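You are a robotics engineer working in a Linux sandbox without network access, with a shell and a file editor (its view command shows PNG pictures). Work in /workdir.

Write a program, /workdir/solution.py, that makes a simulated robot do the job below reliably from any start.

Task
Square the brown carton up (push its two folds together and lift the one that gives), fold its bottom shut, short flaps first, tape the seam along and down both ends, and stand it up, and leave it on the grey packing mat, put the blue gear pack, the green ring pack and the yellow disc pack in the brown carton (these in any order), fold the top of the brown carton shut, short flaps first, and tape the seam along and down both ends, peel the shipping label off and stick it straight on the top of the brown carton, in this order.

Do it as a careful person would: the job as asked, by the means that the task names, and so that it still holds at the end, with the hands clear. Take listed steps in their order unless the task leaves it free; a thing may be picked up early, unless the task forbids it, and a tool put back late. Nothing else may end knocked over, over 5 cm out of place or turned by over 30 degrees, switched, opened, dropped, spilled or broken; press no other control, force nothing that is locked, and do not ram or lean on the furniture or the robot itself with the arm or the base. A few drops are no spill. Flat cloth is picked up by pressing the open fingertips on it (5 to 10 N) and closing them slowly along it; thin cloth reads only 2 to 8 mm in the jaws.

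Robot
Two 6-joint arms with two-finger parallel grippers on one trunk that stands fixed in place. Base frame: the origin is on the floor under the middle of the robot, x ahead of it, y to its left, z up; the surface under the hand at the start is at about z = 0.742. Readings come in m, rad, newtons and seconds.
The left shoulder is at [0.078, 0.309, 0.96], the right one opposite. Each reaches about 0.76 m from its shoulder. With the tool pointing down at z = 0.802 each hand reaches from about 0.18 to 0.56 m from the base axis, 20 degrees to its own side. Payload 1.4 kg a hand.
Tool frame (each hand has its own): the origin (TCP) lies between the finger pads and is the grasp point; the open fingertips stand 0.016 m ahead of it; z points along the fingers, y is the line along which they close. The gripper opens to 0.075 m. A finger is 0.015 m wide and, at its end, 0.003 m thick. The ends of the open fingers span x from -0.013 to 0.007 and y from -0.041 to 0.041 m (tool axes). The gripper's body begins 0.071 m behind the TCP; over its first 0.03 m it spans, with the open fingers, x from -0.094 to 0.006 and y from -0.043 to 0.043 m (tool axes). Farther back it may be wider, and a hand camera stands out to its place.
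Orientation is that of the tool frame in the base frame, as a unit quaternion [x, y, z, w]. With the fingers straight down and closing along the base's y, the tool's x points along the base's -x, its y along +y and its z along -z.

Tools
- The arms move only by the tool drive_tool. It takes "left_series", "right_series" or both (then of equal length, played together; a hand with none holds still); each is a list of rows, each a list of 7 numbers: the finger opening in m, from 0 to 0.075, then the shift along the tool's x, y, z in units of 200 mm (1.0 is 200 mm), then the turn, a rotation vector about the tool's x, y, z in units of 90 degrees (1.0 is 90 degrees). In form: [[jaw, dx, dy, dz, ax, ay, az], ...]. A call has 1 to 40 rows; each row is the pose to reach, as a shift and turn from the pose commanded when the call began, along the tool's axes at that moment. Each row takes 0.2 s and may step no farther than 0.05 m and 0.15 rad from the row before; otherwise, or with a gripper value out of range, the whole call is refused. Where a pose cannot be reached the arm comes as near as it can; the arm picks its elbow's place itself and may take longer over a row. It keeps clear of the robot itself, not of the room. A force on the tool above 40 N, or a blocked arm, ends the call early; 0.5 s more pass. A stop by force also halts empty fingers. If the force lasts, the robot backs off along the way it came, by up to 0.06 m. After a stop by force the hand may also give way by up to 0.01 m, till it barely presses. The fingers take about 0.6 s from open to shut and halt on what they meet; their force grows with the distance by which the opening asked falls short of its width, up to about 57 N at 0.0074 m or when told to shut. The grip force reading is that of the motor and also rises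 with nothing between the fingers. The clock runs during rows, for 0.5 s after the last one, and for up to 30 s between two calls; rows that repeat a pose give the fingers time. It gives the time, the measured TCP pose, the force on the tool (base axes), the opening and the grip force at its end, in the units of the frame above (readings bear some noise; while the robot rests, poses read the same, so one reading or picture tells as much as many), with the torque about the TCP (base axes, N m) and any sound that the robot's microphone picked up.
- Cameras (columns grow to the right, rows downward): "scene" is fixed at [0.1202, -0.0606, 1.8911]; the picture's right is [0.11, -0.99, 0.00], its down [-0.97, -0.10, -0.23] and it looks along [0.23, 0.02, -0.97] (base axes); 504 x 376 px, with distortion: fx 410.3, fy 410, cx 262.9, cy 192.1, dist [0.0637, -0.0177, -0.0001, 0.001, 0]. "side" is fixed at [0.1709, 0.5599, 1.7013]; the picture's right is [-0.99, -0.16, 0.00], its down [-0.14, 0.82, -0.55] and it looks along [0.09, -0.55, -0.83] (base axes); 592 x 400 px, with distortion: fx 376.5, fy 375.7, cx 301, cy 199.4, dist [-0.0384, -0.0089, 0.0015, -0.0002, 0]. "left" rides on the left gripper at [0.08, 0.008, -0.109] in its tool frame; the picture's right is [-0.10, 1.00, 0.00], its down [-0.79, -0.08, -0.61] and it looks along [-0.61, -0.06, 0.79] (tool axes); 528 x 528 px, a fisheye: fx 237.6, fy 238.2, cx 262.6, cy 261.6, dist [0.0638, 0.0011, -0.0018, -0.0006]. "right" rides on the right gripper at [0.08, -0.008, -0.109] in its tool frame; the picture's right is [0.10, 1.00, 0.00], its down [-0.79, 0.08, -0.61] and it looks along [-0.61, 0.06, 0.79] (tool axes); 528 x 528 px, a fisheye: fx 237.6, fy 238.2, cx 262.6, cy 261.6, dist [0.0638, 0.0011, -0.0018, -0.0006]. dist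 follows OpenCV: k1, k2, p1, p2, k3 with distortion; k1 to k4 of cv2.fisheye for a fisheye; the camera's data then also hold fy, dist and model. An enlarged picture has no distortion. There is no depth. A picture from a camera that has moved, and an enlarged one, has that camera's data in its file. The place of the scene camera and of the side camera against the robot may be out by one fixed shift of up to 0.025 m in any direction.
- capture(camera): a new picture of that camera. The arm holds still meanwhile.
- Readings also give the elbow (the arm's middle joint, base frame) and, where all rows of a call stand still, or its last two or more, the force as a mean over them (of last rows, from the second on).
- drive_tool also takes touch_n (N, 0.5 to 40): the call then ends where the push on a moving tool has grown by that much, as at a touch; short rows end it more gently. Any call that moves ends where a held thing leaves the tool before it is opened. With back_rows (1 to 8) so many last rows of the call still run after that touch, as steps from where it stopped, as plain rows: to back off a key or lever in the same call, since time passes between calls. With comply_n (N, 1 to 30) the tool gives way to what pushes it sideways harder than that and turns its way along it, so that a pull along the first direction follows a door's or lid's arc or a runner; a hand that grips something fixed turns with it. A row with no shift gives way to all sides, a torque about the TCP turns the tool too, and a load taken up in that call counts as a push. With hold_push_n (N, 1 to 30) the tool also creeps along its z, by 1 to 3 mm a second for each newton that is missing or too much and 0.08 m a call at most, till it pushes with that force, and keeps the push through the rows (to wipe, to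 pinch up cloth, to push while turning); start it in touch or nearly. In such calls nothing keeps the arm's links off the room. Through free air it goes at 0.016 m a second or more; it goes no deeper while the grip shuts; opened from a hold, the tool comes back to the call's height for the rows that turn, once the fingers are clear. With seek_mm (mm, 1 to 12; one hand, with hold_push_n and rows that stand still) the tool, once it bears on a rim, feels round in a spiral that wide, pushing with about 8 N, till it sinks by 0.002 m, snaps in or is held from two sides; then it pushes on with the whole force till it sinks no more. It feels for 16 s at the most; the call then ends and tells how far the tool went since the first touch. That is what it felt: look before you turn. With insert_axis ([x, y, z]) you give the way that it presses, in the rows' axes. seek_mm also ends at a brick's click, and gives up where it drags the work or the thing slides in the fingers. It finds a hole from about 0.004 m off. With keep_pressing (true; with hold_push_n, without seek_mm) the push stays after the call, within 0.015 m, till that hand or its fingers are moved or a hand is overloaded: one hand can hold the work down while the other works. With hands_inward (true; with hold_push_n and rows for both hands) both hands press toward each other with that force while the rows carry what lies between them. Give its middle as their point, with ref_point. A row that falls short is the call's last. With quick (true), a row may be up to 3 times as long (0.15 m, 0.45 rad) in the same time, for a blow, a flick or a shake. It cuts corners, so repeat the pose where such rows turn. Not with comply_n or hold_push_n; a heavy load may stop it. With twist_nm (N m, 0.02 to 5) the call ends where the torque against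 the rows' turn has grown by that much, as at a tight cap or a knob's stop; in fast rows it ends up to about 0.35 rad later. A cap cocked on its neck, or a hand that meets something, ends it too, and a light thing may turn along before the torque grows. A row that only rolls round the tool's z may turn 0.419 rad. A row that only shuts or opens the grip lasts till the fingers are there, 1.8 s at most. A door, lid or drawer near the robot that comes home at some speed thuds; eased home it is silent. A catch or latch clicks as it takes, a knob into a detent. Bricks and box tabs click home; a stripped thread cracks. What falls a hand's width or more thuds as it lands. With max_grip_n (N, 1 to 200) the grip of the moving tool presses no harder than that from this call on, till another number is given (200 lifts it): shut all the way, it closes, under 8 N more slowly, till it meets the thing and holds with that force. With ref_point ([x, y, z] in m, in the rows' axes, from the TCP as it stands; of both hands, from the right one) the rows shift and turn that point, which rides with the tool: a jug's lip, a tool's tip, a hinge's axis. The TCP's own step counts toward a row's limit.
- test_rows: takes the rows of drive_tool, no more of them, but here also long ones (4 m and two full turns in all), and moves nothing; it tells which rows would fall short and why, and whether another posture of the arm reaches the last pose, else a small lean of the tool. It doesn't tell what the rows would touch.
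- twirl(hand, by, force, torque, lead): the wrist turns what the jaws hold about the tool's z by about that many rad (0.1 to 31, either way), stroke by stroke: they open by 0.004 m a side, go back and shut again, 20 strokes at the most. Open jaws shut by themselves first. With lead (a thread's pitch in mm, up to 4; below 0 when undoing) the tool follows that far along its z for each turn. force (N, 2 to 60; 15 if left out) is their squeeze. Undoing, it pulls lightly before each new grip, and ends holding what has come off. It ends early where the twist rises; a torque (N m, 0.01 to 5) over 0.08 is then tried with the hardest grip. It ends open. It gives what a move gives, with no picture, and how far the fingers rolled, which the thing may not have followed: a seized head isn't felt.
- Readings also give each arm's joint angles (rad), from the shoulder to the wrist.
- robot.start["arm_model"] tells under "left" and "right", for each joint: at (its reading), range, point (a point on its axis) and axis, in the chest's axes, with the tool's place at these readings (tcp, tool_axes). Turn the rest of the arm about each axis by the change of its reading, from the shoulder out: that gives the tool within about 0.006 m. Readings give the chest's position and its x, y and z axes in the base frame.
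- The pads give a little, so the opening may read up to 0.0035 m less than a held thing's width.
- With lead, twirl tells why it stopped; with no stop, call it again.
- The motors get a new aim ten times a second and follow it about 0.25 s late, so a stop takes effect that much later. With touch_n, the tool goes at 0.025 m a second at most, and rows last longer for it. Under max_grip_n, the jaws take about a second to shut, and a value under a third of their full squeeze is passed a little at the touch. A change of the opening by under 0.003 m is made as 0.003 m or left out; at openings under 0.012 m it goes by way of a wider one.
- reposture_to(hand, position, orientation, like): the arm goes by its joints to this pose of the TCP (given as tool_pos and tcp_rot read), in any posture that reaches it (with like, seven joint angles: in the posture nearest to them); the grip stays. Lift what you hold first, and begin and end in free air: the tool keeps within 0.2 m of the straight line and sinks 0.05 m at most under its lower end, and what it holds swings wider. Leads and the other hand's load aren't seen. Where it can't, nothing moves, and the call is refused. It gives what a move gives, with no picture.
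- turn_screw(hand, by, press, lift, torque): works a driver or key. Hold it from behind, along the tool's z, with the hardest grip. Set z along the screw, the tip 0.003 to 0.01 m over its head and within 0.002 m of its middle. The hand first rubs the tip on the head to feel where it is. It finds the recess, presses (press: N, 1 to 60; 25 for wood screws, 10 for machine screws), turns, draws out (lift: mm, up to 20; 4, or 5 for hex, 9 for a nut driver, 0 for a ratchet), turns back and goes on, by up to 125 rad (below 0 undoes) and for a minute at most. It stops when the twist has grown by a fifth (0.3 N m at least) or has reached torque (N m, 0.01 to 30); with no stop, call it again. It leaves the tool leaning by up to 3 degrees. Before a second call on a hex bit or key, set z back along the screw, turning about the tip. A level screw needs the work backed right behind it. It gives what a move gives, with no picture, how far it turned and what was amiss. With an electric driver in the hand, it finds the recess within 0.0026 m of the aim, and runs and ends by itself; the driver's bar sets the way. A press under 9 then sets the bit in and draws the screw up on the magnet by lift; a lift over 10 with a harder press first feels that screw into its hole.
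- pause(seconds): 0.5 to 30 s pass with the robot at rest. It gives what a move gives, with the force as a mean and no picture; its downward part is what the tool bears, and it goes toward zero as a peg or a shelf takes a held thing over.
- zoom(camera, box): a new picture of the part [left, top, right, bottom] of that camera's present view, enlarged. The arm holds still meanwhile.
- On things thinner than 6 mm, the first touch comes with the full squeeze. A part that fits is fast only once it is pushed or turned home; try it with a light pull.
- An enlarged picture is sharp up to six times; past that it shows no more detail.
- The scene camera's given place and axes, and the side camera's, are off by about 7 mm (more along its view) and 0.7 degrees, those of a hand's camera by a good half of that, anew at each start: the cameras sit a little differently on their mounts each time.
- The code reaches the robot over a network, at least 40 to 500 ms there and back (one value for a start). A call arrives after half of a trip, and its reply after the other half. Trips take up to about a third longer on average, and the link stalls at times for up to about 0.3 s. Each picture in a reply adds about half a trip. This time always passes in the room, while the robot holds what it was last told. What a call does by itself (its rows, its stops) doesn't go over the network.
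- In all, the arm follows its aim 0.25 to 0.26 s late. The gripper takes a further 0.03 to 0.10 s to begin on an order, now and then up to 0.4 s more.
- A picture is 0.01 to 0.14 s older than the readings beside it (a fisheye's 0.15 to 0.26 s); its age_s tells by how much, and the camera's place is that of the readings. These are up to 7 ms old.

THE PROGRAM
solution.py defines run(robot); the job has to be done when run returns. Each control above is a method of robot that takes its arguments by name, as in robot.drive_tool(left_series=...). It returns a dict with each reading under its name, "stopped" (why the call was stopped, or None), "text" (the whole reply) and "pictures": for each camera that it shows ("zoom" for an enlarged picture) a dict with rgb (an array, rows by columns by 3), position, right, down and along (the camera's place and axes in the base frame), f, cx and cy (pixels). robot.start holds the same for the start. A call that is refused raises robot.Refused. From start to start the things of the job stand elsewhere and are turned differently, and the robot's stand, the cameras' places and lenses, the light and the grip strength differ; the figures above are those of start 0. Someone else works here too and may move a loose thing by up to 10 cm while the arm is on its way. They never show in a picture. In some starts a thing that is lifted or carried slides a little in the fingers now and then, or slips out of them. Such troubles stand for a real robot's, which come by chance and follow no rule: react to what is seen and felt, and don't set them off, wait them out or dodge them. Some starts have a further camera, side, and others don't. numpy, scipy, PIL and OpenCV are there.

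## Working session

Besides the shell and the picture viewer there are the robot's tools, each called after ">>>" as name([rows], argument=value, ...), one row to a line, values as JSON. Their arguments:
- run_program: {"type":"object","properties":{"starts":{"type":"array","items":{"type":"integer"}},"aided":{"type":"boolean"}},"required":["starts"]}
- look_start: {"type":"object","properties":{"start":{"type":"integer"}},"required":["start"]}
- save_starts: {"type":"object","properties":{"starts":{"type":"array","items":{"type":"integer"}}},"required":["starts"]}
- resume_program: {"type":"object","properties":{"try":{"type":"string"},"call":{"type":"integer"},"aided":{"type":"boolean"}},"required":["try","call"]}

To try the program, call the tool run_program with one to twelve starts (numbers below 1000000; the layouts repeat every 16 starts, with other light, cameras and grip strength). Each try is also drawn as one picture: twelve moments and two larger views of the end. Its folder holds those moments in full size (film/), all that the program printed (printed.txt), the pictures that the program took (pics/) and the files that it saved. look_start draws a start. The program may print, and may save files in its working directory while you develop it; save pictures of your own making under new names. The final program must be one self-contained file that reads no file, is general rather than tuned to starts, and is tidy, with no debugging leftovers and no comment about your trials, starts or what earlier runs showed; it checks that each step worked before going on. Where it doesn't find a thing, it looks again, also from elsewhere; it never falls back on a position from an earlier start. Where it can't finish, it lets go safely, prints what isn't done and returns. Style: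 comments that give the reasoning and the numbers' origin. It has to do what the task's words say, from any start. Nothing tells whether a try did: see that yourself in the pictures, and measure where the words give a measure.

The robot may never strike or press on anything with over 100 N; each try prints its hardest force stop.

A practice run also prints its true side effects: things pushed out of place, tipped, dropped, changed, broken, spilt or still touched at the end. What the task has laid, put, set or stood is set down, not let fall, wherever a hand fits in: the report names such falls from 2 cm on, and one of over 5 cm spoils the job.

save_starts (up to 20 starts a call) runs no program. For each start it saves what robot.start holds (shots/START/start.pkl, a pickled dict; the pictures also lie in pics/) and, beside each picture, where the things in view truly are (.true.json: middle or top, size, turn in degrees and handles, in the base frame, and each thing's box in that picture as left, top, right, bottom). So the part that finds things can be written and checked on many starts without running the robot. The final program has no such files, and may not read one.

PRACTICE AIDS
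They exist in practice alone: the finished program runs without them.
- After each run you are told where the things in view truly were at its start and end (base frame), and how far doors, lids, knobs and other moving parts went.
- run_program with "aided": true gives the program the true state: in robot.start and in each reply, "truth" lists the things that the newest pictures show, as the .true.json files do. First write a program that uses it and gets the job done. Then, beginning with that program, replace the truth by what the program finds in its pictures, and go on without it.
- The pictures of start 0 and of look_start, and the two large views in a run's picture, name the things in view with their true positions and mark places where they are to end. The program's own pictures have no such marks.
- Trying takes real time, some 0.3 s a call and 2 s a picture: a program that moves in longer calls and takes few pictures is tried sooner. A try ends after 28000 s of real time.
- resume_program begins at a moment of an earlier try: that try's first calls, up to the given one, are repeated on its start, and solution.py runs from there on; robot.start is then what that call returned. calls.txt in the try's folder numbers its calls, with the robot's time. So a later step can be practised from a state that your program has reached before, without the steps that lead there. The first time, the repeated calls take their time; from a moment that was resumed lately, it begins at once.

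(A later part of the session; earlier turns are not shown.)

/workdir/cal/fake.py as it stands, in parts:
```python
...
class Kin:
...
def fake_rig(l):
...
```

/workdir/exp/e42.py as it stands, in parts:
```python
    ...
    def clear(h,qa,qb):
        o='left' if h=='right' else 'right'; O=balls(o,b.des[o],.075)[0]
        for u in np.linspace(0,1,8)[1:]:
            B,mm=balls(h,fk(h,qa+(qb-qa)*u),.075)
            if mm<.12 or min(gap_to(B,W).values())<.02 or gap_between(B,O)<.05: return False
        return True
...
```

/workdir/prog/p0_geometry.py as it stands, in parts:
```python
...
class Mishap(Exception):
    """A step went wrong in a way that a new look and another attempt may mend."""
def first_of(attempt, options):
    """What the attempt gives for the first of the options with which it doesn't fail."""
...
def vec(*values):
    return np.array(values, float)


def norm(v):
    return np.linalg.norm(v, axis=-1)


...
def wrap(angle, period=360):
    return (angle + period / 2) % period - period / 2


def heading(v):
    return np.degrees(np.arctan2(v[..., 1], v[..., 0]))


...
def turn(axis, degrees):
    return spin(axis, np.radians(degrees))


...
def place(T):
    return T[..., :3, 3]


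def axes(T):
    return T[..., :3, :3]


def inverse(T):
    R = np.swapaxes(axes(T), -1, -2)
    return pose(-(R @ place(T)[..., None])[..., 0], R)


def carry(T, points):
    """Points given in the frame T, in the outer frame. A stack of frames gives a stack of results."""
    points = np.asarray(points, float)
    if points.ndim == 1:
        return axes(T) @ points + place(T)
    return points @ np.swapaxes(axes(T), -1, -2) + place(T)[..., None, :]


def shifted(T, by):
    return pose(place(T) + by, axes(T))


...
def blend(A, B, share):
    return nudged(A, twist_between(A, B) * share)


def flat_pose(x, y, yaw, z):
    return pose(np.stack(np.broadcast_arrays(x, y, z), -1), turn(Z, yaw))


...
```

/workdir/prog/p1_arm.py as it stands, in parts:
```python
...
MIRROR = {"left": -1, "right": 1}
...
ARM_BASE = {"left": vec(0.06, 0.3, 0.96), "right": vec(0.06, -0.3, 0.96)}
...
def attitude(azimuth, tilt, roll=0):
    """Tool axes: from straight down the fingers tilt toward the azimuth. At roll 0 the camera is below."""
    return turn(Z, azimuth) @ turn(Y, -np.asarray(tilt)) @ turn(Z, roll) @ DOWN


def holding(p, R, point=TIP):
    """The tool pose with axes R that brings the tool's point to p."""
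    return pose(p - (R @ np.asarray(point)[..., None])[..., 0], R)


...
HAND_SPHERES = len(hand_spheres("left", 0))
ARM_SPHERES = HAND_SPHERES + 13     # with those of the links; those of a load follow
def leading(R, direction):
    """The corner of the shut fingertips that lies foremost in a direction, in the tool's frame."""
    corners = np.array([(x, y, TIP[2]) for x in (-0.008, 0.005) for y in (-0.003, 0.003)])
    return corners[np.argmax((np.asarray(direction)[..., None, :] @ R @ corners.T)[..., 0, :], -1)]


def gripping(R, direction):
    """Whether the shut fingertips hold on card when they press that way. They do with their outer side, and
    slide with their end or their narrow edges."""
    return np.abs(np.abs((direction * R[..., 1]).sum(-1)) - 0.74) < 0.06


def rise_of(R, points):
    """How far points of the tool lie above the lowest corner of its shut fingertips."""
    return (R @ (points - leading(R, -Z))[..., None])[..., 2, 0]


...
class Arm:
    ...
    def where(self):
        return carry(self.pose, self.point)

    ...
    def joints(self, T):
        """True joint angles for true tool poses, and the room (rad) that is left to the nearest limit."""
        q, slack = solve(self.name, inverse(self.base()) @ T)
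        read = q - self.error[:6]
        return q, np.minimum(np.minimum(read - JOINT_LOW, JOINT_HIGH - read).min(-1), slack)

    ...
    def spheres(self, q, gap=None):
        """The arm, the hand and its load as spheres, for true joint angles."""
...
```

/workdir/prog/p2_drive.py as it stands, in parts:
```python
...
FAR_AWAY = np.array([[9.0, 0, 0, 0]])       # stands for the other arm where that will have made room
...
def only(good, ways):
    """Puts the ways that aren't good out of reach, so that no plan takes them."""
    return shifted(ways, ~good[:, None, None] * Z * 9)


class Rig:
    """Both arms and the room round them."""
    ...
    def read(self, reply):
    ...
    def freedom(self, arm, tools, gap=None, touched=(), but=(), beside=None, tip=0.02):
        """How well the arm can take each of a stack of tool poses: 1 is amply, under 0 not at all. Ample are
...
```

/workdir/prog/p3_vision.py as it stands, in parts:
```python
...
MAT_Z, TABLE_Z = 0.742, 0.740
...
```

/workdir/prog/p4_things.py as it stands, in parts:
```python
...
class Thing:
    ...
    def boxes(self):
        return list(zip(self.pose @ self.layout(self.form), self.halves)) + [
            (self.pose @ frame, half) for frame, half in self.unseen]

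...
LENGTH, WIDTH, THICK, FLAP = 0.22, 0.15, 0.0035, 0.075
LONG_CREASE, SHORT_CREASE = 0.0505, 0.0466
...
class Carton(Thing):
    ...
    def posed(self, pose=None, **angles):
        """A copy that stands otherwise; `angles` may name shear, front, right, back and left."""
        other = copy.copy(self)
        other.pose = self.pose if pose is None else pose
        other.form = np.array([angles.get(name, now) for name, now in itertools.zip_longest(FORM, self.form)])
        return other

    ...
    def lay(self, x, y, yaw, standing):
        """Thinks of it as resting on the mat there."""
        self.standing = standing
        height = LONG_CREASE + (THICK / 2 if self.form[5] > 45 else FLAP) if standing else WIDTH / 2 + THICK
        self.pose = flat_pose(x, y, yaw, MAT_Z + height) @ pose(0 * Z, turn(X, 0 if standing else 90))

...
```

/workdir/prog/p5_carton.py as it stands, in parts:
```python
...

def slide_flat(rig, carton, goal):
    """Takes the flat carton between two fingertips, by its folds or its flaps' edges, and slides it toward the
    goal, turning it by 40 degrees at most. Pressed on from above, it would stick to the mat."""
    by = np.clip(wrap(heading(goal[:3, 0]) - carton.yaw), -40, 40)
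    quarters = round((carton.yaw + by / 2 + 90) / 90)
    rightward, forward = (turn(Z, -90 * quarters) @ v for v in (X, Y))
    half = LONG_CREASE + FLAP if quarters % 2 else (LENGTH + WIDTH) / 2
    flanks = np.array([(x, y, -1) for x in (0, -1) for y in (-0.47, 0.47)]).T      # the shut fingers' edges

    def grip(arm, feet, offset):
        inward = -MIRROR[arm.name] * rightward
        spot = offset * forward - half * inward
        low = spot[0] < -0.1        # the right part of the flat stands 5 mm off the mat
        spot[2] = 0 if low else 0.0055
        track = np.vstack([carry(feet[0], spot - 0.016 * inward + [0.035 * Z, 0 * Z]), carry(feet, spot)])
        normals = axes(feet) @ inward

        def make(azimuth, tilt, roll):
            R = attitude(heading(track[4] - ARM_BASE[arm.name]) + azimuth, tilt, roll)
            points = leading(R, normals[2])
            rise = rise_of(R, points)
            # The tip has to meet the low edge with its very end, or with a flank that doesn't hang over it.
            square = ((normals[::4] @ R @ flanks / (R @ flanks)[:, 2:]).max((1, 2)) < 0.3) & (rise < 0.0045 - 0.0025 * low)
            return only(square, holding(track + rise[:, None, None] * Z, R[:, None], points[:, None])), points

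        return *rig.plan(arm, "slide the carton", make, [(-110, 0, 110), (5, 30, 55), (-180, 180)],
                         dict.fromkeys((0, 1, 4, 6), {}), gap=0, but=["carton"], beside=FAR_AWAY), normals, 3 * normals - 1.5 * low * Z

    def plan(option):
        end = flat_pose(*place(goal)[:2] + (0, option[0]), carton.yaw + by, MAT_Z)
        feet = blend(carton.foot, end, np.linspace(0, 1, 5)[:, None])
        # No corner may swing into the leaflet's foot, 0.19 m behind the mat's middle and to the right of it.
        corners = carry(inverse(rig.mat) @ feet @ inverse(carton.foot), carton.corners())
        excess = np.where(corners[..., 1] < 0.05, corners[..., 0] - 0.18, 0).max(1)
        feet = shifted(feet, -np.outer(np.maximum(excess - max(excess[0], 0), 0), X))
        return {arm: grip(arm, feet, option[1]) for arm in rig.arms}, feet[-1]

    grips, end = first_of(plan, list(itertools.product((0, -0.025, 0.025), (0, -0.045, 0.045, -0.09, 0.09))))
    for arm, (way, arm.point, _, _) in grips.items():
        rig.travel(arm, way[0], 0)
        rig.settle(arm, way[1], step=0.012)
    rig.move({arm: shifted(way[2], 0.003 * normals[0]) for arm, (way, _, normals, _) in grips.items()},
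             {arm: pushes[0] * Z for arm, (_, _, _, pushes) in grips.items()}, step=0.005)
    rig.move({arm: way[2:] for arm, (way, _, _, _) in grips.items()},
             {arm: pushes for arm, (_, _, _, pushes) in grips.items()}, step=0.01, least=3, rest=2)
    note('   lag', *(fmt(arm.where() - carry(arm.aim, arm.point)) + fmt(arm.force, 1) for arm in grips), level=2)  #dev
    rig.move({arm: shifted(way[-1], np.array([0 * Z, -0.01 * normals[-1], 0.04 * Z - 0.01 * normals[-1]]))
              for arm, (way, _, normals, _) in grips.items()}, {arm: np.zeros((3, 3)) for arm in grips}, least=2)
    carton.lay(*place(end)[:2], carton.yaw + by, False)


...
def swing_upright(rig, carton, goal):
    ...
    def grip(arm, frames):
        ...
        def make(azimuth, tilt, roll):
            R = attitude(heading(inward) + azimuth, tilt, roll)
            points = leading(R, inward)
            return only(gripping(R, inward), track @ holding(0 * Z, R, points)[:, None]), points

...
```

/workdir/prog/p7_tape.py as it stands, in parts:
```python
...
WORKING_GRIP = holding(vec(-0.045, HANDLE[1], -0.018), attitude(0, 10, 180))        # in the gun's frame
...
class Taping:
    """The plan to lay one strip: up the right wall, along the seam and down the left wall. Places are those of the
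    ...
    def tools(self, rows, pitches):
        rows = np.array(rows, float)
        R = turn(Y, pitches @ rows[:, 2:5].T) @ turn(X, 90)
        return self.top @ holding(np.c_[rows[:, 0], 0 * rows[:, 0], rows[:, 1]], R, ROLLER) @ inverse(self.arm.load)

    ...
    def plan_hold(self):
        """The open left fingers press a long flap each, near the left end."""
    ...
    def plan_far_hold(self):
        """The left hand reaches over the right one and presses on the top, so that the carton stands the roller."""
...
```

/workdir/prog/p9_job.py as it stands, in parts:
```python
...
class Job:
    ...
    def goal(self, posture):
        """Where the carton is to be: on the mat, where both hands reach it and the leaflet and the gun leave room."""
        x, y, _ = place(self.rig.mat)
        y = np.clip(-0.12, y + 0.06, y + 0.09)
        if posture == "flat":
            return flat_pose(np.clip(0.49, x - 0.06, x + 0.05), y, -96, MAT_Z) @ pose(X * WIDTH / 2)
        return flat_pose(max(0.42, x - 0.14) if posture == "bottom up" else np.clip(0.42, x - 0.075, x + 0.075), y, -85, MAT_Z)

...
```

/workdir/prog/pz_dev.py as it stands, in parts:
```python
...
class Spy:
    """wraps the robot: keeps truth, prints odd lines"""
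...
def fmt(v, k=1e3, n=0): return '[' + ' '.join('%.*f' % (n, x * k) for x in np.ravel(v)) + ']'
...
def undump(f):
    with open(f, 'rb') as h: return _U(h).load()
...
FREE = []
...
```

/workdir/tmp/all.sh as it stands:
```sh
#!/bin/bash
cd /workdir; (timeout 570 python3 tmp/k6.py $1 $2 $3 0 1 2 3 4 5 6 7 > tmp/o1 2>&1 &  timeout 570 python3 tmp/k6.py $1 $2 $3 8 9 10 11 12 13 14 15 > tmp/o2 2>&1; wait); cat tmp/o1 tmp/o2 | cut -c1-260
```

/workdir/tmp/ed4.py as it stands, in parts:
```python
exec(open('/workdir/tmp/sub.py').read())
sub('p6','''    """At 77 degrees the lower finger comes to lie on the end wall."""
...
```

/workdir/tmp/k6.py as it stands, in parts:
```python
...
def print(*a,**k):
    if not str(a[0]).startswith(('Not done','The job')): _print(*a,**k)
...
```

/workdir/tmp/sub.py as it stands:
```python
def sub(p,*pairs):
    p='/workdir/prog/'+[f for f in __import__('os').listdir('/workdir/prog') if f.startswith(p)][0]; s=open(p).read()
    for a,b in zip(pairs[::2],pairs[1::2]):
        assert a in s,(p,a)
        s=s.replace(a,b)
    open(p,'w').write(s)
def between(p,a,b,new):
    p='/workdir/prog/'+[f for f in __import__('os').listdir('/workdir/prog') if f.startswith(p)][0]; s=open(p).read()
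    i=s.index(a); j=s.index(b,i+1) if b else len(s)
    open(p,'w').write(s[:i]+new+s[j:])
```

```bash
cd /workdir; cat > tmp/n2.py <<'EOF'
exec(open('/workdir/cal/fake.py').read())
import pickle
class R0(Kin): pass
for f in sys.argv[1:]:
    s=Spy(Kin({})); s.fake=1; job,t=undump('/workdir/runs/'+f); rig=job.rig; s.truth=t
    LEVEL=3
    old=Rig.plan
    def plan(self,arm,what,make,*a,**k):
        r=old(self,arm,what,make,*a,**k); w=r[0]
        print('     ',arm.name,fmt(carry(w[2],r[1])),fmt(carry(w[-1],r[1])),'z',fmt(w[2][:3,2],100),'y',fmt(w[2][:3,1],100),'q',fmt(arm.joints(w[2])[0],57.3)); return r
    Rig.plan=plan
    def stop(*a,**k): raise Mishap('x')
    Rig.travel=stop
    try: slide_flat(rig,job.carton,job.goal('flat'))
    except Mishap as m: print(m)
    Rig.plan=old
EOF
python3 tmp/n2.py 099_start16/state_49.pkl $(for s in 17 20 21 26; do ls runs/099_start$s/state_* | sed 's/runs\///' | sort -t_ -k3 -n | sed -n 2p; done) 2>&1 | cut -c1-150; grep -h -A8 "== make room" runs/099_start{17,20,21,26}/log.txt | grep "saw.*carton\|== slide" | cut -c1-150
```

```text
   plan l slide the carton 1.00 [4 25 29]
      left [392 -47 743] [440 -41 743] z [32 -27 -91] y [23 95 -21] q [43 48 92 16 91 32]
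   plan r slide the carton 1.00 [-6 30 -63]
      right [301 -406 750] [401 -409 750] z [45 -23 -86] y [89 6 45] q [-41 11 163 -23 83 50]
x
   plan l slide the carton 0.89 [19 44 26] 6:feeder1#26=14
      left [477 -96 744] [493 -103 744] z [64 -28 -72] y [7 95 -31] q [44 55 87 -4 103 41]
   plan r slide the carton 1.00 [0 30 -57]
      right [445 -465 750] [455 -471 750] z [46 -20 -87] y [88 21 42] q [-29 33 123 -6 87 51]
x
   plan l slide the carton -2.53 [3 32 105] 0:reach 1:reach
   plan l slide the carton 0.01 [8 34 99] 0:reach 1:reach
   plan l slide the carton -3.41 [2 40 103] 0:reach 1:reach
   plan l slide the carton 0.77 [12 28 99] 4:j6+ 6:j6+
      left [553 -110 743] [445 -35 743] z [41 -21 -88] y [-85 27 -46] q [38 72 49 32 94 107]
   plan r slide the carton 1.00 [5 29 -79]
      right [339 -412 750] [407 -403 750] z [47 -12 -87] y [88 -3 48] q [-38 18 155 -20 79 59]
x
   plan l slide the carton 1.00 [13 40 30]
      left [536 -166 744] [501 -152 744] z [54 -34 -77] y [14 94 -32] q [45 78 37 26 97 40]
   plan r slide the carton 1.00 [1 29 -63]
      right [533 -536 750] [463 -520 750] z [44 -22 -87] y [90 7 44] q [-32 50 91 10 87 57]
x
   plan l slide the carton 1.00 [2 23 30]
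      left [509 13 743] [501 19 743] z [34 -20 -92] y [4 98 -20] q [30 57 73 27 90 30]
   plan r slide the carton 1.00 [-3 30 -105]
      right [465 -354 749] [463 -349 749] z [50 -9 -86] y [78 -40 49] q [-16 31 135 -15 87 99]
x
  saw 45 carton 0.94 [447 -293 821] yaw -87.4 [2 0 -0 -0 -1 -0 0 -0 -1] moved [-27 -6 1] [-0.0 -0.0 8.6]
  saw 60 carton 0.92 [449 -275 822] yaw -88.8 [2 0 -0 -0 -2 0 0 -2 -1] moved [-26 12 1] [0.3 0.0 7.2]
  saw 74 carton 0.88 [454 -278 821] yaw -93.1 [2 3 -0 -0 -0 0 0 -1 -1] moved [-20 9 0] [0.1 0.2 2.9]
  saw 87 carton 0.96 [457 -277 821] yaw -93.0 [2 2 -0 -1 -0 0 0 -0 -1] moved [-17 10 1] [-0.0 0.0 3.0]
  saw 58 carton 0.95 [527 -238 821] yaw -101.0 [2 0 -0 1 -0 0 0 -0 -0] moved [11 -9 1] [0.1 -0.1 -5.0]
== slide the flat carton into reach at call 58, t 109, real 164
  saw 76 carton 0.76 [543 -169 821] yaw -99.2 [83 2 -0 0 -1 -0 -0 0 -1] moved [3 3 -0] [-0.0 -0.1 1.8]
  saw 65 carton 0.92 [493 -334 821] yaw -99.1 [2 -1 -2 -1 -1 0 0 -0 -0] moved [11 1 0] [0.1 -0.2 -3.1]
== slide the flat carton into reach at call 65, t 132, real 181
  saw 81 carton 0.77 [507 -267 821] yaw -98.4 [83 -1 -0 -2 -0 1 -0 -2 -0] moved [3 2 -0] [-0.3 0.2 0.8]
  saw 93 carton 0.87 [418 -262 868] yaw -84.2 [83 -1 -0 -1 -1 1 1 -2 1] moved [-2 -1 0] [0.1 -0.3 0.8]
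  saw 60 carton 0.90 [487 -171 821] yaw -96.8 [2 -2 0 -1 -1 0 0 -1 -2] moved [5 -6 1] [0.1 -0.1 -0.8]
== slide the flat carton into reach at call 60, t 112, real 167
  saw 77 carton 0.67 [499 -98 821] yaw -95.4 [84 -2 -0 -2 -0 0 0 -2 -1] moved [4 6 0] [-0.0 0.1 1.4]
  saw 89 carton 0.88 [410 -100 869] yaw -83.9 [86 -1 -1 -1 -2 0 -1 -1 0] moved [-10 -10 1] [0.1 -0.0 1.1]
```

```bash
cd /workdir; cat > tmp/e1.py <<'EOF'
exec(open('/workdir/tmp/sub.py').read())
between('p5', 'def slide_flat', '    for arm, (way, arm.point, _, _) in grips.items():', '''def slide_flat(rig, carton, goal):
    """Takes the flat carton between two fingertips, by its folds or its flaps' edges, and slides it toward the
    goal, turning it by 40 degrees at most. Pressed on from above, it would stick to the mat."""
    by = np.clip(wrap(heading(goal[:3, 0]) - carton.yaw), -40, 40)
    flanks = np.array([(x, y, -1) for x in (0, -1) for y in (-0.47, 0.47)]).T      # the shut fingers' edges

    def grip(arm, feet, quarters, offset, choosy):
        rightward, forward = (turn(Z, -90 * quarters) @ v for v in (X, Y))
        inward = -MIRROR[arm.name] * rightward
        spot = offset * forward - inward * (LONG_CREASE + FLAP if quarters % 2 else (LENGTH + WIDTH) / 2)
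        low = spot[0] < -0.1        # the right part of the flat stands 5 mm off the mat
        spot[2] = 0 if low else 0.0055
        track = np.vstack([carry(feet[0], spot - 0.016 * inward + [0.035 * Z, 0 * Z]), carry(feet, spot)])
        normals, ahead = axes(feet) @ inward, track[-1] - track[2]

        def make(azimuth, tilt, roll):
            R = attitude(heading(track[4] - ARM_BASE[arm.name]) + azimuth, tilt, roll)
            points = leading(R, normals[2])
            rise = rise_of(R, points)
            # The tip has to meet the low edge with its very end, or with a flank that doesn't hang over it.
            good = ((normals[::4] @ R @ flanks / (R @ flanks)[:, 2:]).max((1, 2)) < 0.3) & (rise < 0.0045 - 0.0025 * low)
            # A finger that is pushed along point first digs in where it touches the mat.
            firm = gripping(R, normals[0]) & gripping(R, normals[-1]) & (R[..., 2] @ ahead < 0.15 * norm(ahead) + 0.003)
            return only(good & (firm | (not choosy)), holding(track + rise[:, None, None] * Z, R[:, None], points[:, None])), points

        return *rig.plan(arm, "slide the carton", make, [(-140, 0, 140), (0, 25, 55), (-180, 180)],
                         dict.fromkeys((0, 1, 4, 6), {}), gap=0, but=["carton"], beside=FAR_AWAY), normals, 3 * normals - 1.5 * low * Z

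    def plan(option):
        choosy, share, quarters, offset = option
        feet = blend(carton.foot, flat_pose(*place(goal)[:2], carton.yaw + by, MAT_Z), np.linspace(0, share, 5)[:, None])
        # No corner may swing into the leaflet's foot, 0.19 m behind the mat's middle and to the right of it.
        corners = carry(inverse(rig.mat) @ feet @ inverse(carton.foot), carton.corners())
        excess = np.where(corners[..., 1] < 0.05, corners[..., 0] - 0.18, 0).max(1)
        feet = shifted(feet, -np.outer(np.maximum(excess - max(excess[0], 0), 0), X))
        return {arm: grip(arm, feet, quarters, offset, choosy) for arm in rig.arms}, feet[-1]

    askew = (carton.yaw + by / 2 + 90) / 90
    sides = sorted((n for n in range(-4, 5) if abs(n - askew) < 0.7), key=lambda n: abs(n - askew))
    grips, end = first_of(plan, list(itertools.product((True, False), (1, 0.5), sides, (0, -0.045, 0.045, -0.09, 0.09))))
''')
sub('p5','carton.lay(*place(end)[:2], carton.yaw + by, False)','carton.lay(*place(end)[:2], heading(end[:3, 0]), False)',
 'return only(gripping(R, inward), track','return only(gripping(R, inward) & (inward @ R[..., 2].T > 0.55), track')
sub('p1','return np.abs(np.abs((direction * R[..., 1]).sum(-1)) - 0.74) < 0.06','return np.abs(R[..., 1] @ direction) > 0.68')
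EOF
python3 tmp/e1.py; tmp/all.sh 0 2 2
```

```text
0 [427 -235 820] 1:[1.00] 3:[1.00 1.00] 1s
1 [477 -285 820] 1:[] 3:[-0.00 0.54 1.00] 0s
2 [427 -285 820] 1:[1.00] 3:[1.00 -0.58 1.00 1.00] 1s
3 [482 -195 820] 1:[1.00] 3:[0.88 1.00] 1s
4 [517 -235 820] 1:[1.00] 3:[-5.46 -3.05 -8.38 -1.09 -9.92 -3.30 -3.59 -7.15 0.23 1.00 0.31 1.00] 1s
5 [482 -335 820] 1:[-3.26 1.00] 3:[0.94 1.00] 1s
6 [427 -235 820] 1:[] 3:[1.00 0.71 -1.09 -0.07 -1.36 -0.00 -5.59 -0.22 -0.06 -2.16 0.20 0.54 0.48 1.00] 2s
7 [517 -285 820] 1:[1.00] 3:[1.00 -0.31 1.00 0.77] 1s
8 [427 -195 820] 1:[1.00] 3:[0.69 1.00] 1s
9 [477 -235 820] 1:[] 3:[-0.33 0.12 1.00] 1s
10 [482 -165 820] 1:[] 3:[1.00 -0.56 1.00 1.00] 1s
11 [477 -235 820] 1:[1.00] 3:[0.17 1.00] 1s
12 [482 -235 820] 1:[1.00] 3:[1.00 0.67] 1s
13 [482 -195 820] 1:[1.00] 3:[1.00 1.00] 1s
14 [427 -285 820] 1:[1.00] 3:[0.67 -421.26 0.87 -421.24 -0.01 0.04 -0.51 1.00 -0.63 1.00 -421.24 1.00 -0.54 0.59 1.00 0.71 0.82] 2s
15 [427 -235 820] 1:[1.00] 3:[0.98 -1.06 1.00 0.76] 1s
```

```bash
cd /workdir; awk '/== stand the carton up/{f=1} f' runs/099_start17/log.txt | grep -v "^   *m " | cut -c1-190 | head -100
```

```text
== stand the carton up at call 385, t 886, real 1249
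  saw 388 green pack 0.98 [257 4 754] yaw 6.0 [] moved [2 2 -2] [-0.2 0.0 -0.0]
  saw 391 green pack 0.90 [256 1 753] yaw 6.4 [] moved [-1 -3 -1] [0.0 -0.0 0.5]
  saw 397 green pack 0.80 [8 -0 15] yaw -179.4 [] moved [0 0 -1] [-0.0 1.1 0.2]
  saw 405 green pack 0.94 [275 104 754] yaw -90.6 [] moved [0 4 -1] [0.0 0.0 -0.3]
  saw 408 green pack 1.00 [276 100 756] yaw 89.2 [] moved [1 -4 2] [-0.1 0.0 -0.1]
  saw 416 green pack 0.91 [-3 2 14] yaw -180.0 [] moved [-2 2 -0] [0.0 -0.0 -0.2]
  > lower_pack
   plan r put the green pack in 0.22 [277 1 -4 115] 2:T7#27=3 3:T11#91=-10
  saw 418 green pack 0.91 [-4 1 14] yaw -180.0 [] moved [-1 -0 0] [0.0 -0.0 -0.0]
  saw 419 carton 0.50 [419 -213 795] yaw -85.7 [93 1 2 -1 1 91 97 91 115] moved [-0 1 -0] [0.2 -0.0 -0.3]
      err [-0.5 -0.3 1.4] -0.6 bbf=90 fbf=90 lbf=98 rbf=98 btf=1 ftf=-1 ltf=2 rtf=2 bw=93 lw=87 rw=87
   plan r put the green pack in 0.22 [-222 -2 -1 92] 2:T5#27=3 3:T9#91=-6
   watch 423 r[-2 1 -0][-2 0 -0] bbf=90 fbf=90 lbf=98 rbf=98 btf=1 ftf=-1 ltf=2 rtf=2 bw=93 lw=87 rw=87
   >> 426 ['the right forearm leant on something, up to 5 N']
   >> 427 ['the right forearm leant on something, up to 5 N']
  saw 431 carton 0.61 [420 -213 794] yaw -85.3 [92 1 1 -1 1 91 97 91 116] moved [0 0 -1] [-0.0 -0.1 0.4]
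      err [-0.4 -0.8 1.0] -0.2 bbf=90 fbf=90 lbf=90 rbf=90 btf=1 ftf=-2 ltf=2 rtf=2 bw=93 lw=87 rw=87
  saw 431 green pack 1.00 [431 -214 764] yaw -86.0 [] moved [-2 -3 -2] [-0.2 0.4 -0.4]
  > push_aside
   plan r push the green pack aside 0.21 [1 -1 8 3] 4:T6#77=4 6:T6#77=5
   watch 437 r[2 2 -0][2 2 -1] bbf=90 fbf=90 lbf=90 rbf=90 btf=1 ftf=-2 ltf=2 rtf=2 bw=93 lw=87 rw=87
  saw 440 carton 0.71 [420 -213 795] yaw -85.3 [93 1 0 -1 1 91 97 91 115] moved [0 -0 1] [-0.3 0.3 -0.1]
      err [-0.1 -0.2 1.3] -0.2 bbf=90 fbf=90 lbf=90 rbf=90 btf=1 ftf=-1 ltf=2 rtf=2 bw=93 lw=87 rw=87
  saw 440 green pack 1.00 [467 -210 763] yaw -85.1 [] moved [-4 2 -2] [-0.3 -0.0 1.0]
== put the green pack in at call 440, t 1034, real 1443
  saw 442 blue pack 0.95 [414 173 753] yaw -4.7 [] moved [2 -4 -1] [0.1 0.0 0.1]
  saw 445 blue pack 1.00 [414 174 753] yaw -4.7 [] moved [0 1 -0] [0.0 0.2 -0.1]
  saw 451 blue pack 0.98 [0 -1 15] yaw 179.7 [] moved [1 0 -1] [-0.0 0.1 0.1]
  saw 459 blue pack 0.96 [273 25 752] yaw -90.6 [] moved [3 5 -2] [-0.1 0.1 -0.1]
  saw 462 blue pack 1.00 [270 22 754] yaw 89.4 [] moved [-3 -2 3] [-0.0 0.0 0.0]
  saw 470 blue pack 0.96 [-1 2 14] yaw 179.6 [] moved [-1 1 -1] [0.0 0.0 -0.3]
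  > lower_pack
   plan r put the blue pack in 0.21 [1 1 -4 0] 2:T7#27=3 3:T11#91=-8
  saw 472 blue pack 0.91 [-1 2 15] yaw 179.5 [] moved [0 0 0] [0.0 -0.1 -0.0]
  saw 473 carton 0.51 [419 -214 795] yaw -85.1 [92 2 1 -1 1 91 97 91 115] moved [-1 -1 0] [-0.0 -0.0 0.2]
      err [-1.2 -1.4 1.4] -0.0 bbf=90 fbf=90 lbf=90 rbf=90 btf=1 ftf=-1 ltf=2 rtf=2 bw=93 lw=87 rw=87
   plan r put the blue pack in 0.22 [201 1 -5 0] 2:T4#27=3 3:T11#91=-7
   watch 478 r[-2 -1 -1][0 -0 -2] bbf=90 fbf=90 lbf=90 rbf=90 btf=1 ftf=-1 ltf=2 rtf=2 bw=93 lw=87 rw=87
   >> 481 ['the right forearm leant on something, up to 7 N']
   >> 482 ['the right forearm leant on something, up to 11 N']
  saw 486 carton 0.67 [420 -213 795] yaw -85.2 [92 1 1 -1 1 91 97 91 116] moved [1 1 -1] [0.3 -0.2 -0.0]
      err [-0.3 -1.0 1.2] -0.0 bbf=90 fbf=90 lbf=90 rbf=90 btf=1 ftf=-1 ltf=2 rtf=2 bw=93 lw=87 rw=87
  saw 486 blue pack 1.00 [414 -213 763] yaw 94.5 [] moved [-1 -2 -2] [-0.1 0.0 -0.7]
== put the blue pack in at call 486, t 1138, real 1589
  saw 488 yellow pack 0.87 [422 74 755] yaw 57.0 [] moved [1 -2 1] [0.1 -0.0 0.2]
  saw 491 yellow pack 1.00 [418 74 753] yaw -122.9 [] moved [-3 -0 -2] [0.0 -0.0 0.0]
  saw 497 yellow pack 0.97 [-0 -2 14] yaw -179.7 [] moved [-1 -2 -0] [-0.0 1.4 0.1]
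  saw 506 yellow pack 0.85 [355 125 753] yaw -44.6 [] moved [3 3 -1] [0.0 0.1 0.0]
  saw 509 yellow pack 1.00 [351 125 754] yaw -44.6 [] moved [-3 -1 1] [0.0 -0.0 0.0]
  saw 517 yellow pack 0.88 [-2 0 13] yaw -179.7 [] moved [-1 1 -1] [-0.0 -0.4 0.1]
  > lower_pack
   plan r put the yellow pack in 0.42 [1 3 1 1] 3:T5#75=8
  saw 519 yellow pack 0.84 [1 2 12] yaw -179.9 [] moved [3 1 -1] [-0.0 0.8 -0.2]
  saw 520 carton 0.56 [419 -213 795] yaw -85.1 [92 2 1 -1 0 91 97 91 115] moved [-0 -0 0] [-0.2 0.0 0.1]
      err [-0.7 -1.2 1.5] 0.0 bbf=90 fbf=90 lbf=90 rbf=90 btf=1 ftf=-1 ltf=2 rtf=2 bw=93 lw=87 rw=87
   plan r put the yellow pack in 0.42 [-1 -4 -1 0] 2:T4#51=7 3:T7#75=8
   watch 524 r[-4 -2 -1][-0 1 0] bbf=90 fbf=90 lbf=90 rbf=90 btf=1 ftf=-1 ltf=2 rtf=2 bw=93 lw=87 rw=87
  saw 532 carton 0.67 [421 -213 795] yaw -85.2 [92 1 1 -1 0 91 97 91 116] moved [2 1 0] [-0.1 0.1 -0.1]
      err [0.8 -0.8 1.7] -0.0 bbf=90 fbf=90 lbf=90 rbf=90 btf=1 ftf=-1 ltf=2 rtf=2 bw=93 lw=87 rw=87
  saw 532 yellow pack 0.44 [400 -213 791] yaw -85.1 [] moved [-14 -4 -0] [-0.0 -0.1 0.4]
== put the yellow pack in at call 532, t 1254, real 1735
  saw 556 carton 0.81 [420 -212 797] yaw -85.2 [92 0 1 0 100 91 97 91 116] moved [-1 1 2] [0.1 0.3 -0.1]
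      err [-0.1 -0.1 3.0] -0.1 bbf=90 fbf=90 lbf=90 rbf=90 btf=1 ftf=-1 ltf=100 rtf=1 bw=93 lw=87 rw=87
== fold the left top flap at call 556, t 1300, real 1799
  saw 593 carton 0.82 [421 -221 796] yaw -85.1 [92 1 102 -1 100 91 97 91 116] moved [1 -9 -1] [0.1 -0.0 0.2]
      err [-0.4 0.3 1.7] 0.1 bbf=90 fbf=90 lbf=90 rbf=90 btf=0 ftf=-1 ltf=100 rtf=104 bw=93 lw=87 rw=87
== fold the right top flap at call 593, t 1373, real 1896
   fits [0.43 0.44]
   fits [0.43 0.44 0.49]
  saw 614 carton 0.85 [423 -219 795] yaw -85.0 [92 2 104 40 99 91 97 91 116] moved [2 3 -0] [-0.1 -0.4 0.1]
      err [-0.4 -0.1 2.0] 0.1 bbf=90 fbf=90 lbf=90 rbf=90 btf=0 ftf=41 ltf=100 rtf=103 bw=93 lw=87 rw=87
== fold the back top flap at call 614, t 1429, real 1965
   fits [0.61 0.36]
   fits [0.61 0.36 0.34]
  saw 627 carton 0.78 [424 -219 796] yaw -84.7 [93 40 103 42 99 91 97 91 116] moved [1 -0 0] [-0.4 0.2 0.3]
      err [-0.5 -0.5 2.0] 0.5 bbf=90 fbf=90 lbf=90 rbf=90 btf=41 ftf=41 ltf=100 rtf=103 bw=93 lw=87 rw=87
== fold the front top flap at call 627, t 1466, real 2018
  saw 630 gun 0.78 [416 -640 770] yaw 10.4 [] moved [-2 2 0] [-0.0 -0.2 0.9]
  saw 632 gun 0.71 [417 -641 771] yaw 9.9 [] moved [1 -0 1] [0.1 -0.2 -0.5]
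  saw 640 gun 0.58 [49 -16 5] yaw 0.5 [] moved [0 1 0] [0.1 0.0 0.6]
  saw 646 gun 0.53 [50 -18 5] yaw -0.1 [] moved [1 -2 0] [0.0 0.5 -0.6]
   plan l hold the carton 0.02 [-66 -52 -1 47 25] 1:arm11#81
Trouble with the step 'tape the top': the left hand has no room to hold the carton.
   >> 682 ['heard: snap']
   fits [-0.19 -0.19]
   fits [-0.19 -0.19 -0.19]
   fits [-0.20 -0.23]
   fits [-0.20 -0.23 -0.92]
   fits [0.09 0.10]
   fits [0.09 0.10 -0.78]
Trouble with the step 'tape the top': the carton is not to be seen.
   fits [0.13 -1.00]
   fits [0.13 -1.00 -1.20]
   fits [0.19 0.19]
   fits [0.19 0.19 -1.21]
   fits [-0.11 -1.08]
   fits [-0.11 -1.08 -0.11]
Trouble with the step 'tape the top': the carton is not to be seen.
   fits [0.19 -0.51]
```

```bash
cd /workdir; awk '/== stand it on/{f=1} f' runs/099_start26/log.txt | grep -v "^   *m \|err \[" | cut -c1-170 | head -40; echo; head -4 runs/099_start26/log.txt | cut -c1-300;  echo; awk '/== stand the carton up/{f=1} f' runs/099_start16/log.txt | grep -v "^   *m \|err \[" | cut -c1-250 | head -20
```

```text
== stand it on its top at call 89, t 203, real 291
   fits [0.41 0.89]
  saw 135 carton 0.89 [394 -103 869] yaw -92.8 [87 -2 -1 -0 119 0 -1 -1 0] moved [-16 -3 0] [0.1 -0.4 -8.8]
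== fold the left bottom flap at call 135, t 278, real 398
  saw 172 carton 0.87 [390 -107 869] yaw -93.5 [87 -2 101 -1 119 -1 0 1 1] moved [-4 -5 -0] [-0.2 -0.1 -0.8]
== fold the right bottom flap at call 172, t 344, real 503
  saw 185 carton 0.81 [390 -108 868] yaw -93.7 [88 -3 95 39 119 2 1 -0 -0] moved [0 -0 -1] [-0.4 0.2 -0.2]
== fold the back bottom flap at call 185, t 374, real 542
  saw 198 carton 0.77 [392 -107 869] yaw -94.1 [88 41 95 42 119 1 -0 -0 -0] moved [1 1 1] [0.1 -0.0 -0.4]
== fold the front bottom flap at call 198, t 404, real 583
  saw 201 gun 0.84 [467 -490 770] yaw 9.6 [] moved [0 0 1] [0.3 0.0 -0.4]
  saw 203 gun 0.54 [468 -490 771] yaw 10.0 [] moved [1 0 1] [-0.2 0.0 0.4]
  saw 211 gun 0.53 [-63 18 19] yaw -179.7 [] moved [1 -1 0] [0.1 0.9 0.2]
  saw 221 gun 0.90 [448 -487 769] yaw 50.1 [] moved [1 3 0] [0.1 -0.4 0.3]
  saw 223 gun 0.95 [447 -489 771] yaw 50.0 [] moved [-1 -2 1] [0.3 -0.1 -0.1]
  saw 232 gun 0.47 [47 -19 8] yaw 0.3 [] moved [-2 1 0] [0.0 -0.1 0.2]
   plan r draw the tape -1.24 [100 68 2] 4:reach 6:reach
Trouble with the step 'tape the bottom': the right hand has no room to draw the tape.
   fits [0.06 0.06]
   fits [0.06 0.06 -0.82]
Trouble with the step 'tape the bottom': the left camera finds no place to look from.
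   fits [0.05 0.05]
   fits [0.05 0.05 -0.99]
   fits [0.01 0.01]
   fits [0.01 0.01 -0.49]
   fits [0.28 0.28]
   fits [0.28 0.28 -0.91]
Trouble with the step 'tape the bottom': the carton is not to be seen.
   fits [0.15 0.14]
   fits [0.15 0.14 -1.00]
   fits [0.24 0.24]
   fits [0.24 0.24 -0.73]
   fits [0.17 0.17]
   fits [0.17 0.17 -0.94]
Trouble with the step 'tape the bottom': the carton is not to be seen.
   fits [-0.03 -0.34]
   fits [-0.03 -0.34 -0.27]
Trouble with the step 'tape the bottom': the left camera finds no place to look from.
   fits [0.14 0.14]
   fits [0.14 0.14 -0.78]

   >> 11 ["right hand out of reach, approached as far as the arm can: row 3 (row 3: the arm would meet the robot's body; short by 0.005 m and 0.017 rad)"]
Trouble with the step 'find the things': a move was cut short (out of reach).
   found carton 0.84 gun 0.82 feeder 0.71 green pack 0.96 blue pack 0.99 yellow pack 0.87
  saw 44 carton 0.90 [500 -206 823] yaw -92.8 [2 1 -0 0 -0 0 0 -0 -0] moved [0 0 0] [0.0 0.0 0.0]

== stand the carton up at call 428, t 819, real 1212
  saw 431 green pack 0.77 [218 108 757] yaw -176.4 [] moved [2 0 -0] [0.0 0.0 -0.5]
  saw 434 green pack 1.00 [216 107 756] yaw 4.1 [] moved [-2 -1 -1] [-0.0 0.2 0.5]
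   >> 439 ['stopped in row 5 (left hand): the held thing left the tool; the commanded pose is now the measured one']
Trouble with the step 'put the green pack in': a move was cut short (stopped in row 5 (left hand): the held thing left the tool; the commanded pose is now the measured one).
  saw 447 green pack 1.00 [223 105 755] yaw 4.7 [] moved [7 -2 -1] [-0.0 -0.0 0.6]
  saw 450 green pack 0.94 [222 103 755] yaw 4.6 [] moved [-1 -3 0] [-0.0 0.1 -0.1]
END File "solution.py", line 2463, in stow
    return bring_pack(rig, pack, free_spots(rig, pack))
  File "solution.py", line 2105, in bring_pack
    take_pack(rig, arm, pack, like, grip)
    ~~~~~~~~~^^^^^^^^^^^^^^^^^^^^^^^^^^^^
  File "solution.py", line 2073, in take_pack
    pick_up(rig, arm, pack, like @ grip, PACK_OPENING, 2 * pack.halves[0, 1], PACK_SQUEEZE)
    ~~~~~~~^^^^^^^^^^^^^^^^^^^^^^^^^^^^^^^^^^^^^^^^^^^^^^^^^^^^^^^^^^^^^^^^^^^^^^^^^^^^^^^^
  File "solution.py", line 1430, in pick_up
    rig.things.remove(thing)
    ~~~~~~~~~~~~~~~~~^^^^^^^
ValueError: list.remove(x): x not in list
```

```bash
cd /workdir; cat > tmp/n3.py <<'EOF'
exec(open('/workdir/cal/fake.py').read()); LEVEL=0
rig=fake_rig(3); c,gun=rig.things[:2]; rig.things=[c]; del rig.boxes['leaflet']
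rig.right.held=gun; rig.right.load=inverse(WORKING_GRIP)
st=undump  # nominal load as seen: sunk a little
rig.right.load=shifted(rig.right.load,vec(.002,0,.002))
print(fmt(place(rig.right.load)))
up=int(sys.argv[1]); c.form[0]=87; c.form[1:5]=41,102,41,102
if up: c.form[5:]=90
for x in (.39,.42,.45):
  for y in (-.26,-.21,-.16,-.11):
    o=[]
    for yaw in (-95,-85,-75,-65):
        c.lay(x,y,yaw,True); FREE.clear()
        try:
            t=Taping(rig,c); t.plan_hold(); t.plan_far_hold()
        except Mishap: pass
        o.append('%-14s'%fmt([f for f,n in FREE],10))
    print(x,y,*o,flush=True)
EOF
(timeout 550 python3 tmp/n3.py 0 > tmp/o1 2>&1 & timeout 550 python3 tmp/n3.py 1 > tmp/o2 2>&1; wait); cat tmp/o1 tmp/o2
```

```text
[49 -18 8]
0.39 -0.26 [7 10 3]       [10 10 4]      [10 10 6]      [10 10 8]     
0.39 -0.21 [5 10 6]       [8 10 5]       [10 10 5]      [10 10 9]     
0.39 -0.16 [3 10 10]      [7 10 6]       [10 10 4]      [10 10 6]     
0.39 -0.11 [-13]          [6 10 8]       [10 9 -0]      [10 10 1]     
0.42 -0.26 [10 9 2]       [10 10 4]      [10 10 5]      [10 10 6]     
0.42 -0.21 [7 10 7]       [10 10 6]      [10 10 5]      [10 10 8]     
0.42 -0.16 [6 10 10]      [10 10 9]      [10 10 5]      [10 9 6]      
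0.42 -0.11 [-15]          [9 10 10]      [10 10 4]      [10 10 -0]    
0.45 -0.26 [10 10 3]      [10 10 4]      [10 9 5]       [10 9 5]      
0.45 -0.21 [10 10 9]      [10 10 8]      [10 10 5]      [10 10 8]     
0.45 -0.16 [4 10 7]       [10 10 10]     [10 10 6]      [10 10 8]     
0.45 -0.11 [-19]          [7 10 7]       [10 9 6]       [10 10 5]     
[49 -18 8]
0.39 -0.26 [7 10 -0]      [8 10 -0]      [2 10 5]       [-0]          
0.39 -0.21 [5 10 5]       [8 10 2]       [2 10 3]       [-2]          
0.39 -0.16 [4 10 6]       [8 10 4]       [2 10 1]       [-2]          
0.39 -0.11 [-9]           [7 10 5]       [2 10 -0]      [-2]          
0.42 -0.26 [10 10 -0]     [10 10 -0]     [3 10 3]       [1]           
0.42 -0.21 [8 10 5]       [10 10 1]      [3 10 3]       [2 10 10]     
0.42 -0.16 [6 10 10]      [10 9 5]       [3 10 3]       [2 10 7]      
0.42 -0.11 [-11]          [9 10 8]       [3 10 2]       [2 10 -0]     
0.45 -0.26 [10 9 -0]      [10 10 2]      [5 10 -0]      [1 10 6]      
0.45 -0.21 [10 10 6]      [10 10 5]      [6 10 3]       [3 10 8]      
0.45 -0.16 [7 10 5]       [10 10 10]     [7 9 5]        [3 10 5]      
0.45 -0.11 [-16]          [10 10 9]      [8 10 5]       [3 10 3]      
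```

```bash
cd /workdir; cat > tmp/n4.py <<'EOF'
exec(open('/workdir/cal/fake.py').read()); LEVEL=0
rig=fake_rig(3); c,gun=rig.things[:2]; rig.things=[c]; del rig.boxes['leaflet']
rig.right.held=gun; rig.right.load=shifted(inverse(WORKING_GRIP),vec(.002,0,.002))
up=int(sys.argv[1]); c.form[0]=87; c.form[1:5]=41,102,41,102
if up: c.form[5:]=90
rng=np.random.default_rng(0); L=rig.left; print(HAND_SPHERES,ARM_SPHERES)
for x,y,yaw in ((.42,-.26,-85),(.42,-.21,-85),(.45,-.26,-85),(.42,-.26,-78)):
  c.lay(x,y,yaw,True); t=Taping(rig,c)
  v=rng.uniform((-.1,-.07,-120,0,-180),(.06,.07,120,75,180),(60000,5)); R=attitude(*v[:,2:].T); W=t.top@holding(np.c_[v[:,:2],0*v[:,0]],R,leading(R,-Z))
  ok=L.joints(W)[1]>.05; W,v=W[ok],v[ok]
  for pitch in (-8,0,8,16):
    rows=np.array([t.stretches[n][-1] for n in ('off','far')]); K=t.tools(rows,np.r_[t.pitches[:2],pitch])
    fr=rig.freedom(rig.right,K,but=['carton'],beside=FAR_AWAY,touched=c.posed(front=90,back=90).boxes())
    B=rig.right.spheres(rig.right.joints(K)[0]); B[:,HAND_SPHERES:ARM_SPHERES]+=(0,0,.02,0); B=np.vstack(B)
    f=np.concatenate([rig.freedom(L,w,gap=0,but=['carton'],beside=B,touched=c.boxes()[:4]) for w in np.array_split(W,20)])
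    k=f.argmax(); sp=L.spheres(L.joints(W[k])[0],0); d=norm(sp[:,None,:3]-B[:,:3])-sp[:,3:]-B[:,3]; i,j=np.unravel_index(d.argmin(),d.shape)
    print(x,y,yaw,pitch,'gun',fmt(fr,10),'best %.2f'%f[k],fmt(v[k,:2]),fmt(v[k,2:],1),'n>.3',(f>.3).sum(),'of',len(f),'pair',i,j%(len(B)//2),flush=True)
EOF
(timeout 550 python3 tmp/n4.py 0 > tmp/o1 2>&1 & timeout 550 python3 tmp/n4.py 1 > tmp/o2 2>&1; wait); cat tmp/o1 tmp/o2
```

```text
76 89
0.42 -0.26 -85 -8 gun [7 -0] best 0.53 [-80 -63] [5 48 56] n>.3 43 of 6458 pair 64 105
0.42 -0.26 -85 0 gun [10 6] best 0.36 [-64 -7] [22 45 60] n>.3 3 of 6458 pair 81 81
0.42 -0.26 -85 8 gun [10 10] best 0.23 [-60 -15] [19 54 18] n>.3 0 of 6458 pair 83 81
0.42 -0.26 -85 16 gun [10 10] best -0.02 [-81 -51] [20 46 34] n>.3 0 of 6458 pair 83 79
0.42 -0.21 -85 -8 gun [8 1] best 1.00 [-57 -66] [6 42 66] n>.3 554 of 9413 pair 24 103
0.42 -0.21 -85 0 gun [10 7] best 0.73 [-57 -66] [6 42 66] n>.3 105 of 9413 pair 81 81
0.42 -0.21 -85 8 gun [10 10] best 0.41 [-67 -61] [18 41 44] n>.3 9 of 9413 pair 83 81
0.42 -0.21 -85 16 gun [10 10] best 0.32 [-69 -68] [20 40 46] n>.3 1 of 9413 pair 81 79
0.45 -0.26 -85 -8 gun [10 10] best 0.46 [-90 -68] [3 46 35] n>.3 12 of 5277 pair 75 75
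0.45 -0.26 -85 0 gun [10 10] best 0.29 [-95 -63] [-5 46 15] n>.3 0 of 5277 pair 75 91
0.45 -0.26 -85 8 gun [10 10] best 0.19 [-52 -66] [3 55 38] n>.3 0 of 5277 pair 70 90
0.45 -0.26 -85 16 gun [10 10] best -0.13 [-88 -41] [40 41 30] n>.3 0 of 5277 pair 82 79
0.42 -0.26 -78 -8 gun [-1 -20] best 0.96 [-97 66] [-28 68 -20] n>.3 247 of 6492 pair 57 89
0.42 -0.26 -78 0 gun [10 -3] best 0.59 [-94 66] [-23 74 6] n>.3 41 of 6492 pair 43 102
0.42 -0.26 -78 8 gun [10 10] best 0.23 [-94 66] [-23 74 6] n>.3 0 of 6492 pair 88 77
0.42 -0.26 -78 16 gun [10 10] best -0.11 [-89 -66] [2 32 -100] n>.3 0 of 6492 pair 84 81
76 89
0.42 -0.26 -85 -8 gun [-2 -24] best 0.69 [-72 66] [-10 62 2] n>.3 88 of 7666 pair 51 101
0.42 -0.26 -85 0 gun [0 -2] best 0.47 [-88 67] [-17 67 -23] n>.3 9 of 7666 pair 57 89
0.42 -0.26 -85 8 gun [10 0] best 0.07 [-73 53] [0 56 -12] n>.3 0 of 7666 pair 69 90
0.42 -0.26 -85 16 gun [10 9] best -0.22 [-85 -68] [4 59 12] n>.3 0 of 7666 pair 83 81
0.42 -0.21 -85 -8 gun [-2 -24] best 1.00 [-50 -35] [34 33 58] n>.3 1139 of 11231 pair 81 80
0.42 -0.21 -85 0 gun [1 -2] best 0.83 [-58 66] [1 55 -11] n>.3 259 of 11231 pair 56 101
0.42 -0.21 -85 8 gun [10 1] best 0.39 [-71 66] [8 42 -51] n>.3 4 of 11231 pair 81 81
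0.42 -0.21 -85 16 gun [10 10] best 0.11 [-53 -22] [9 45 30] n>.3 0 of 11231 pair 81 81
0.45 -0.26 -85 -8 gun [6 -24] best 0.49 [-75 61] [-17 65 -22] n>.3 31 of 6310 pair 56 102
0.45 -0.26 -85 0 gun [10 2] best 0.27 [-67 62] [-11 54 -51] n>.3 0 of 6310 pair 88 77
0.45 -0.26 -85 8 gun [10 10] best -0.08 [-85 61] [46 44 47] n>.3 0 of 6310 pair 81 81
0.45 -0.26 -85 16 gun [10 10] best -0.31 [-61 -44] [14 57 29] n>.3 0 of 6310 pair 81 81
0.42 -0.26 -78 -8 gun [-0 -5] best 1.00 [-73 68] [-27 68 -21] n>.3 299 of 7714 pair 51 101
0.42 -0.26 -78 0 gun [-16 -20] best 1.00 [-73 68] [-27 68 -21] n>.3 136 of 7714 pair 56 102
0.42 -0.26 -78 8 gun [5 -19] best 0.58 [-97 65] [-22 69 36] n>.3 13 of 7714 pair 87 77
0.42 -0.26 -78 16 gun [10 1] best 0.53 [-94 66] [-23 74 6] n>.3 2 of 7714 pair 43 102
```

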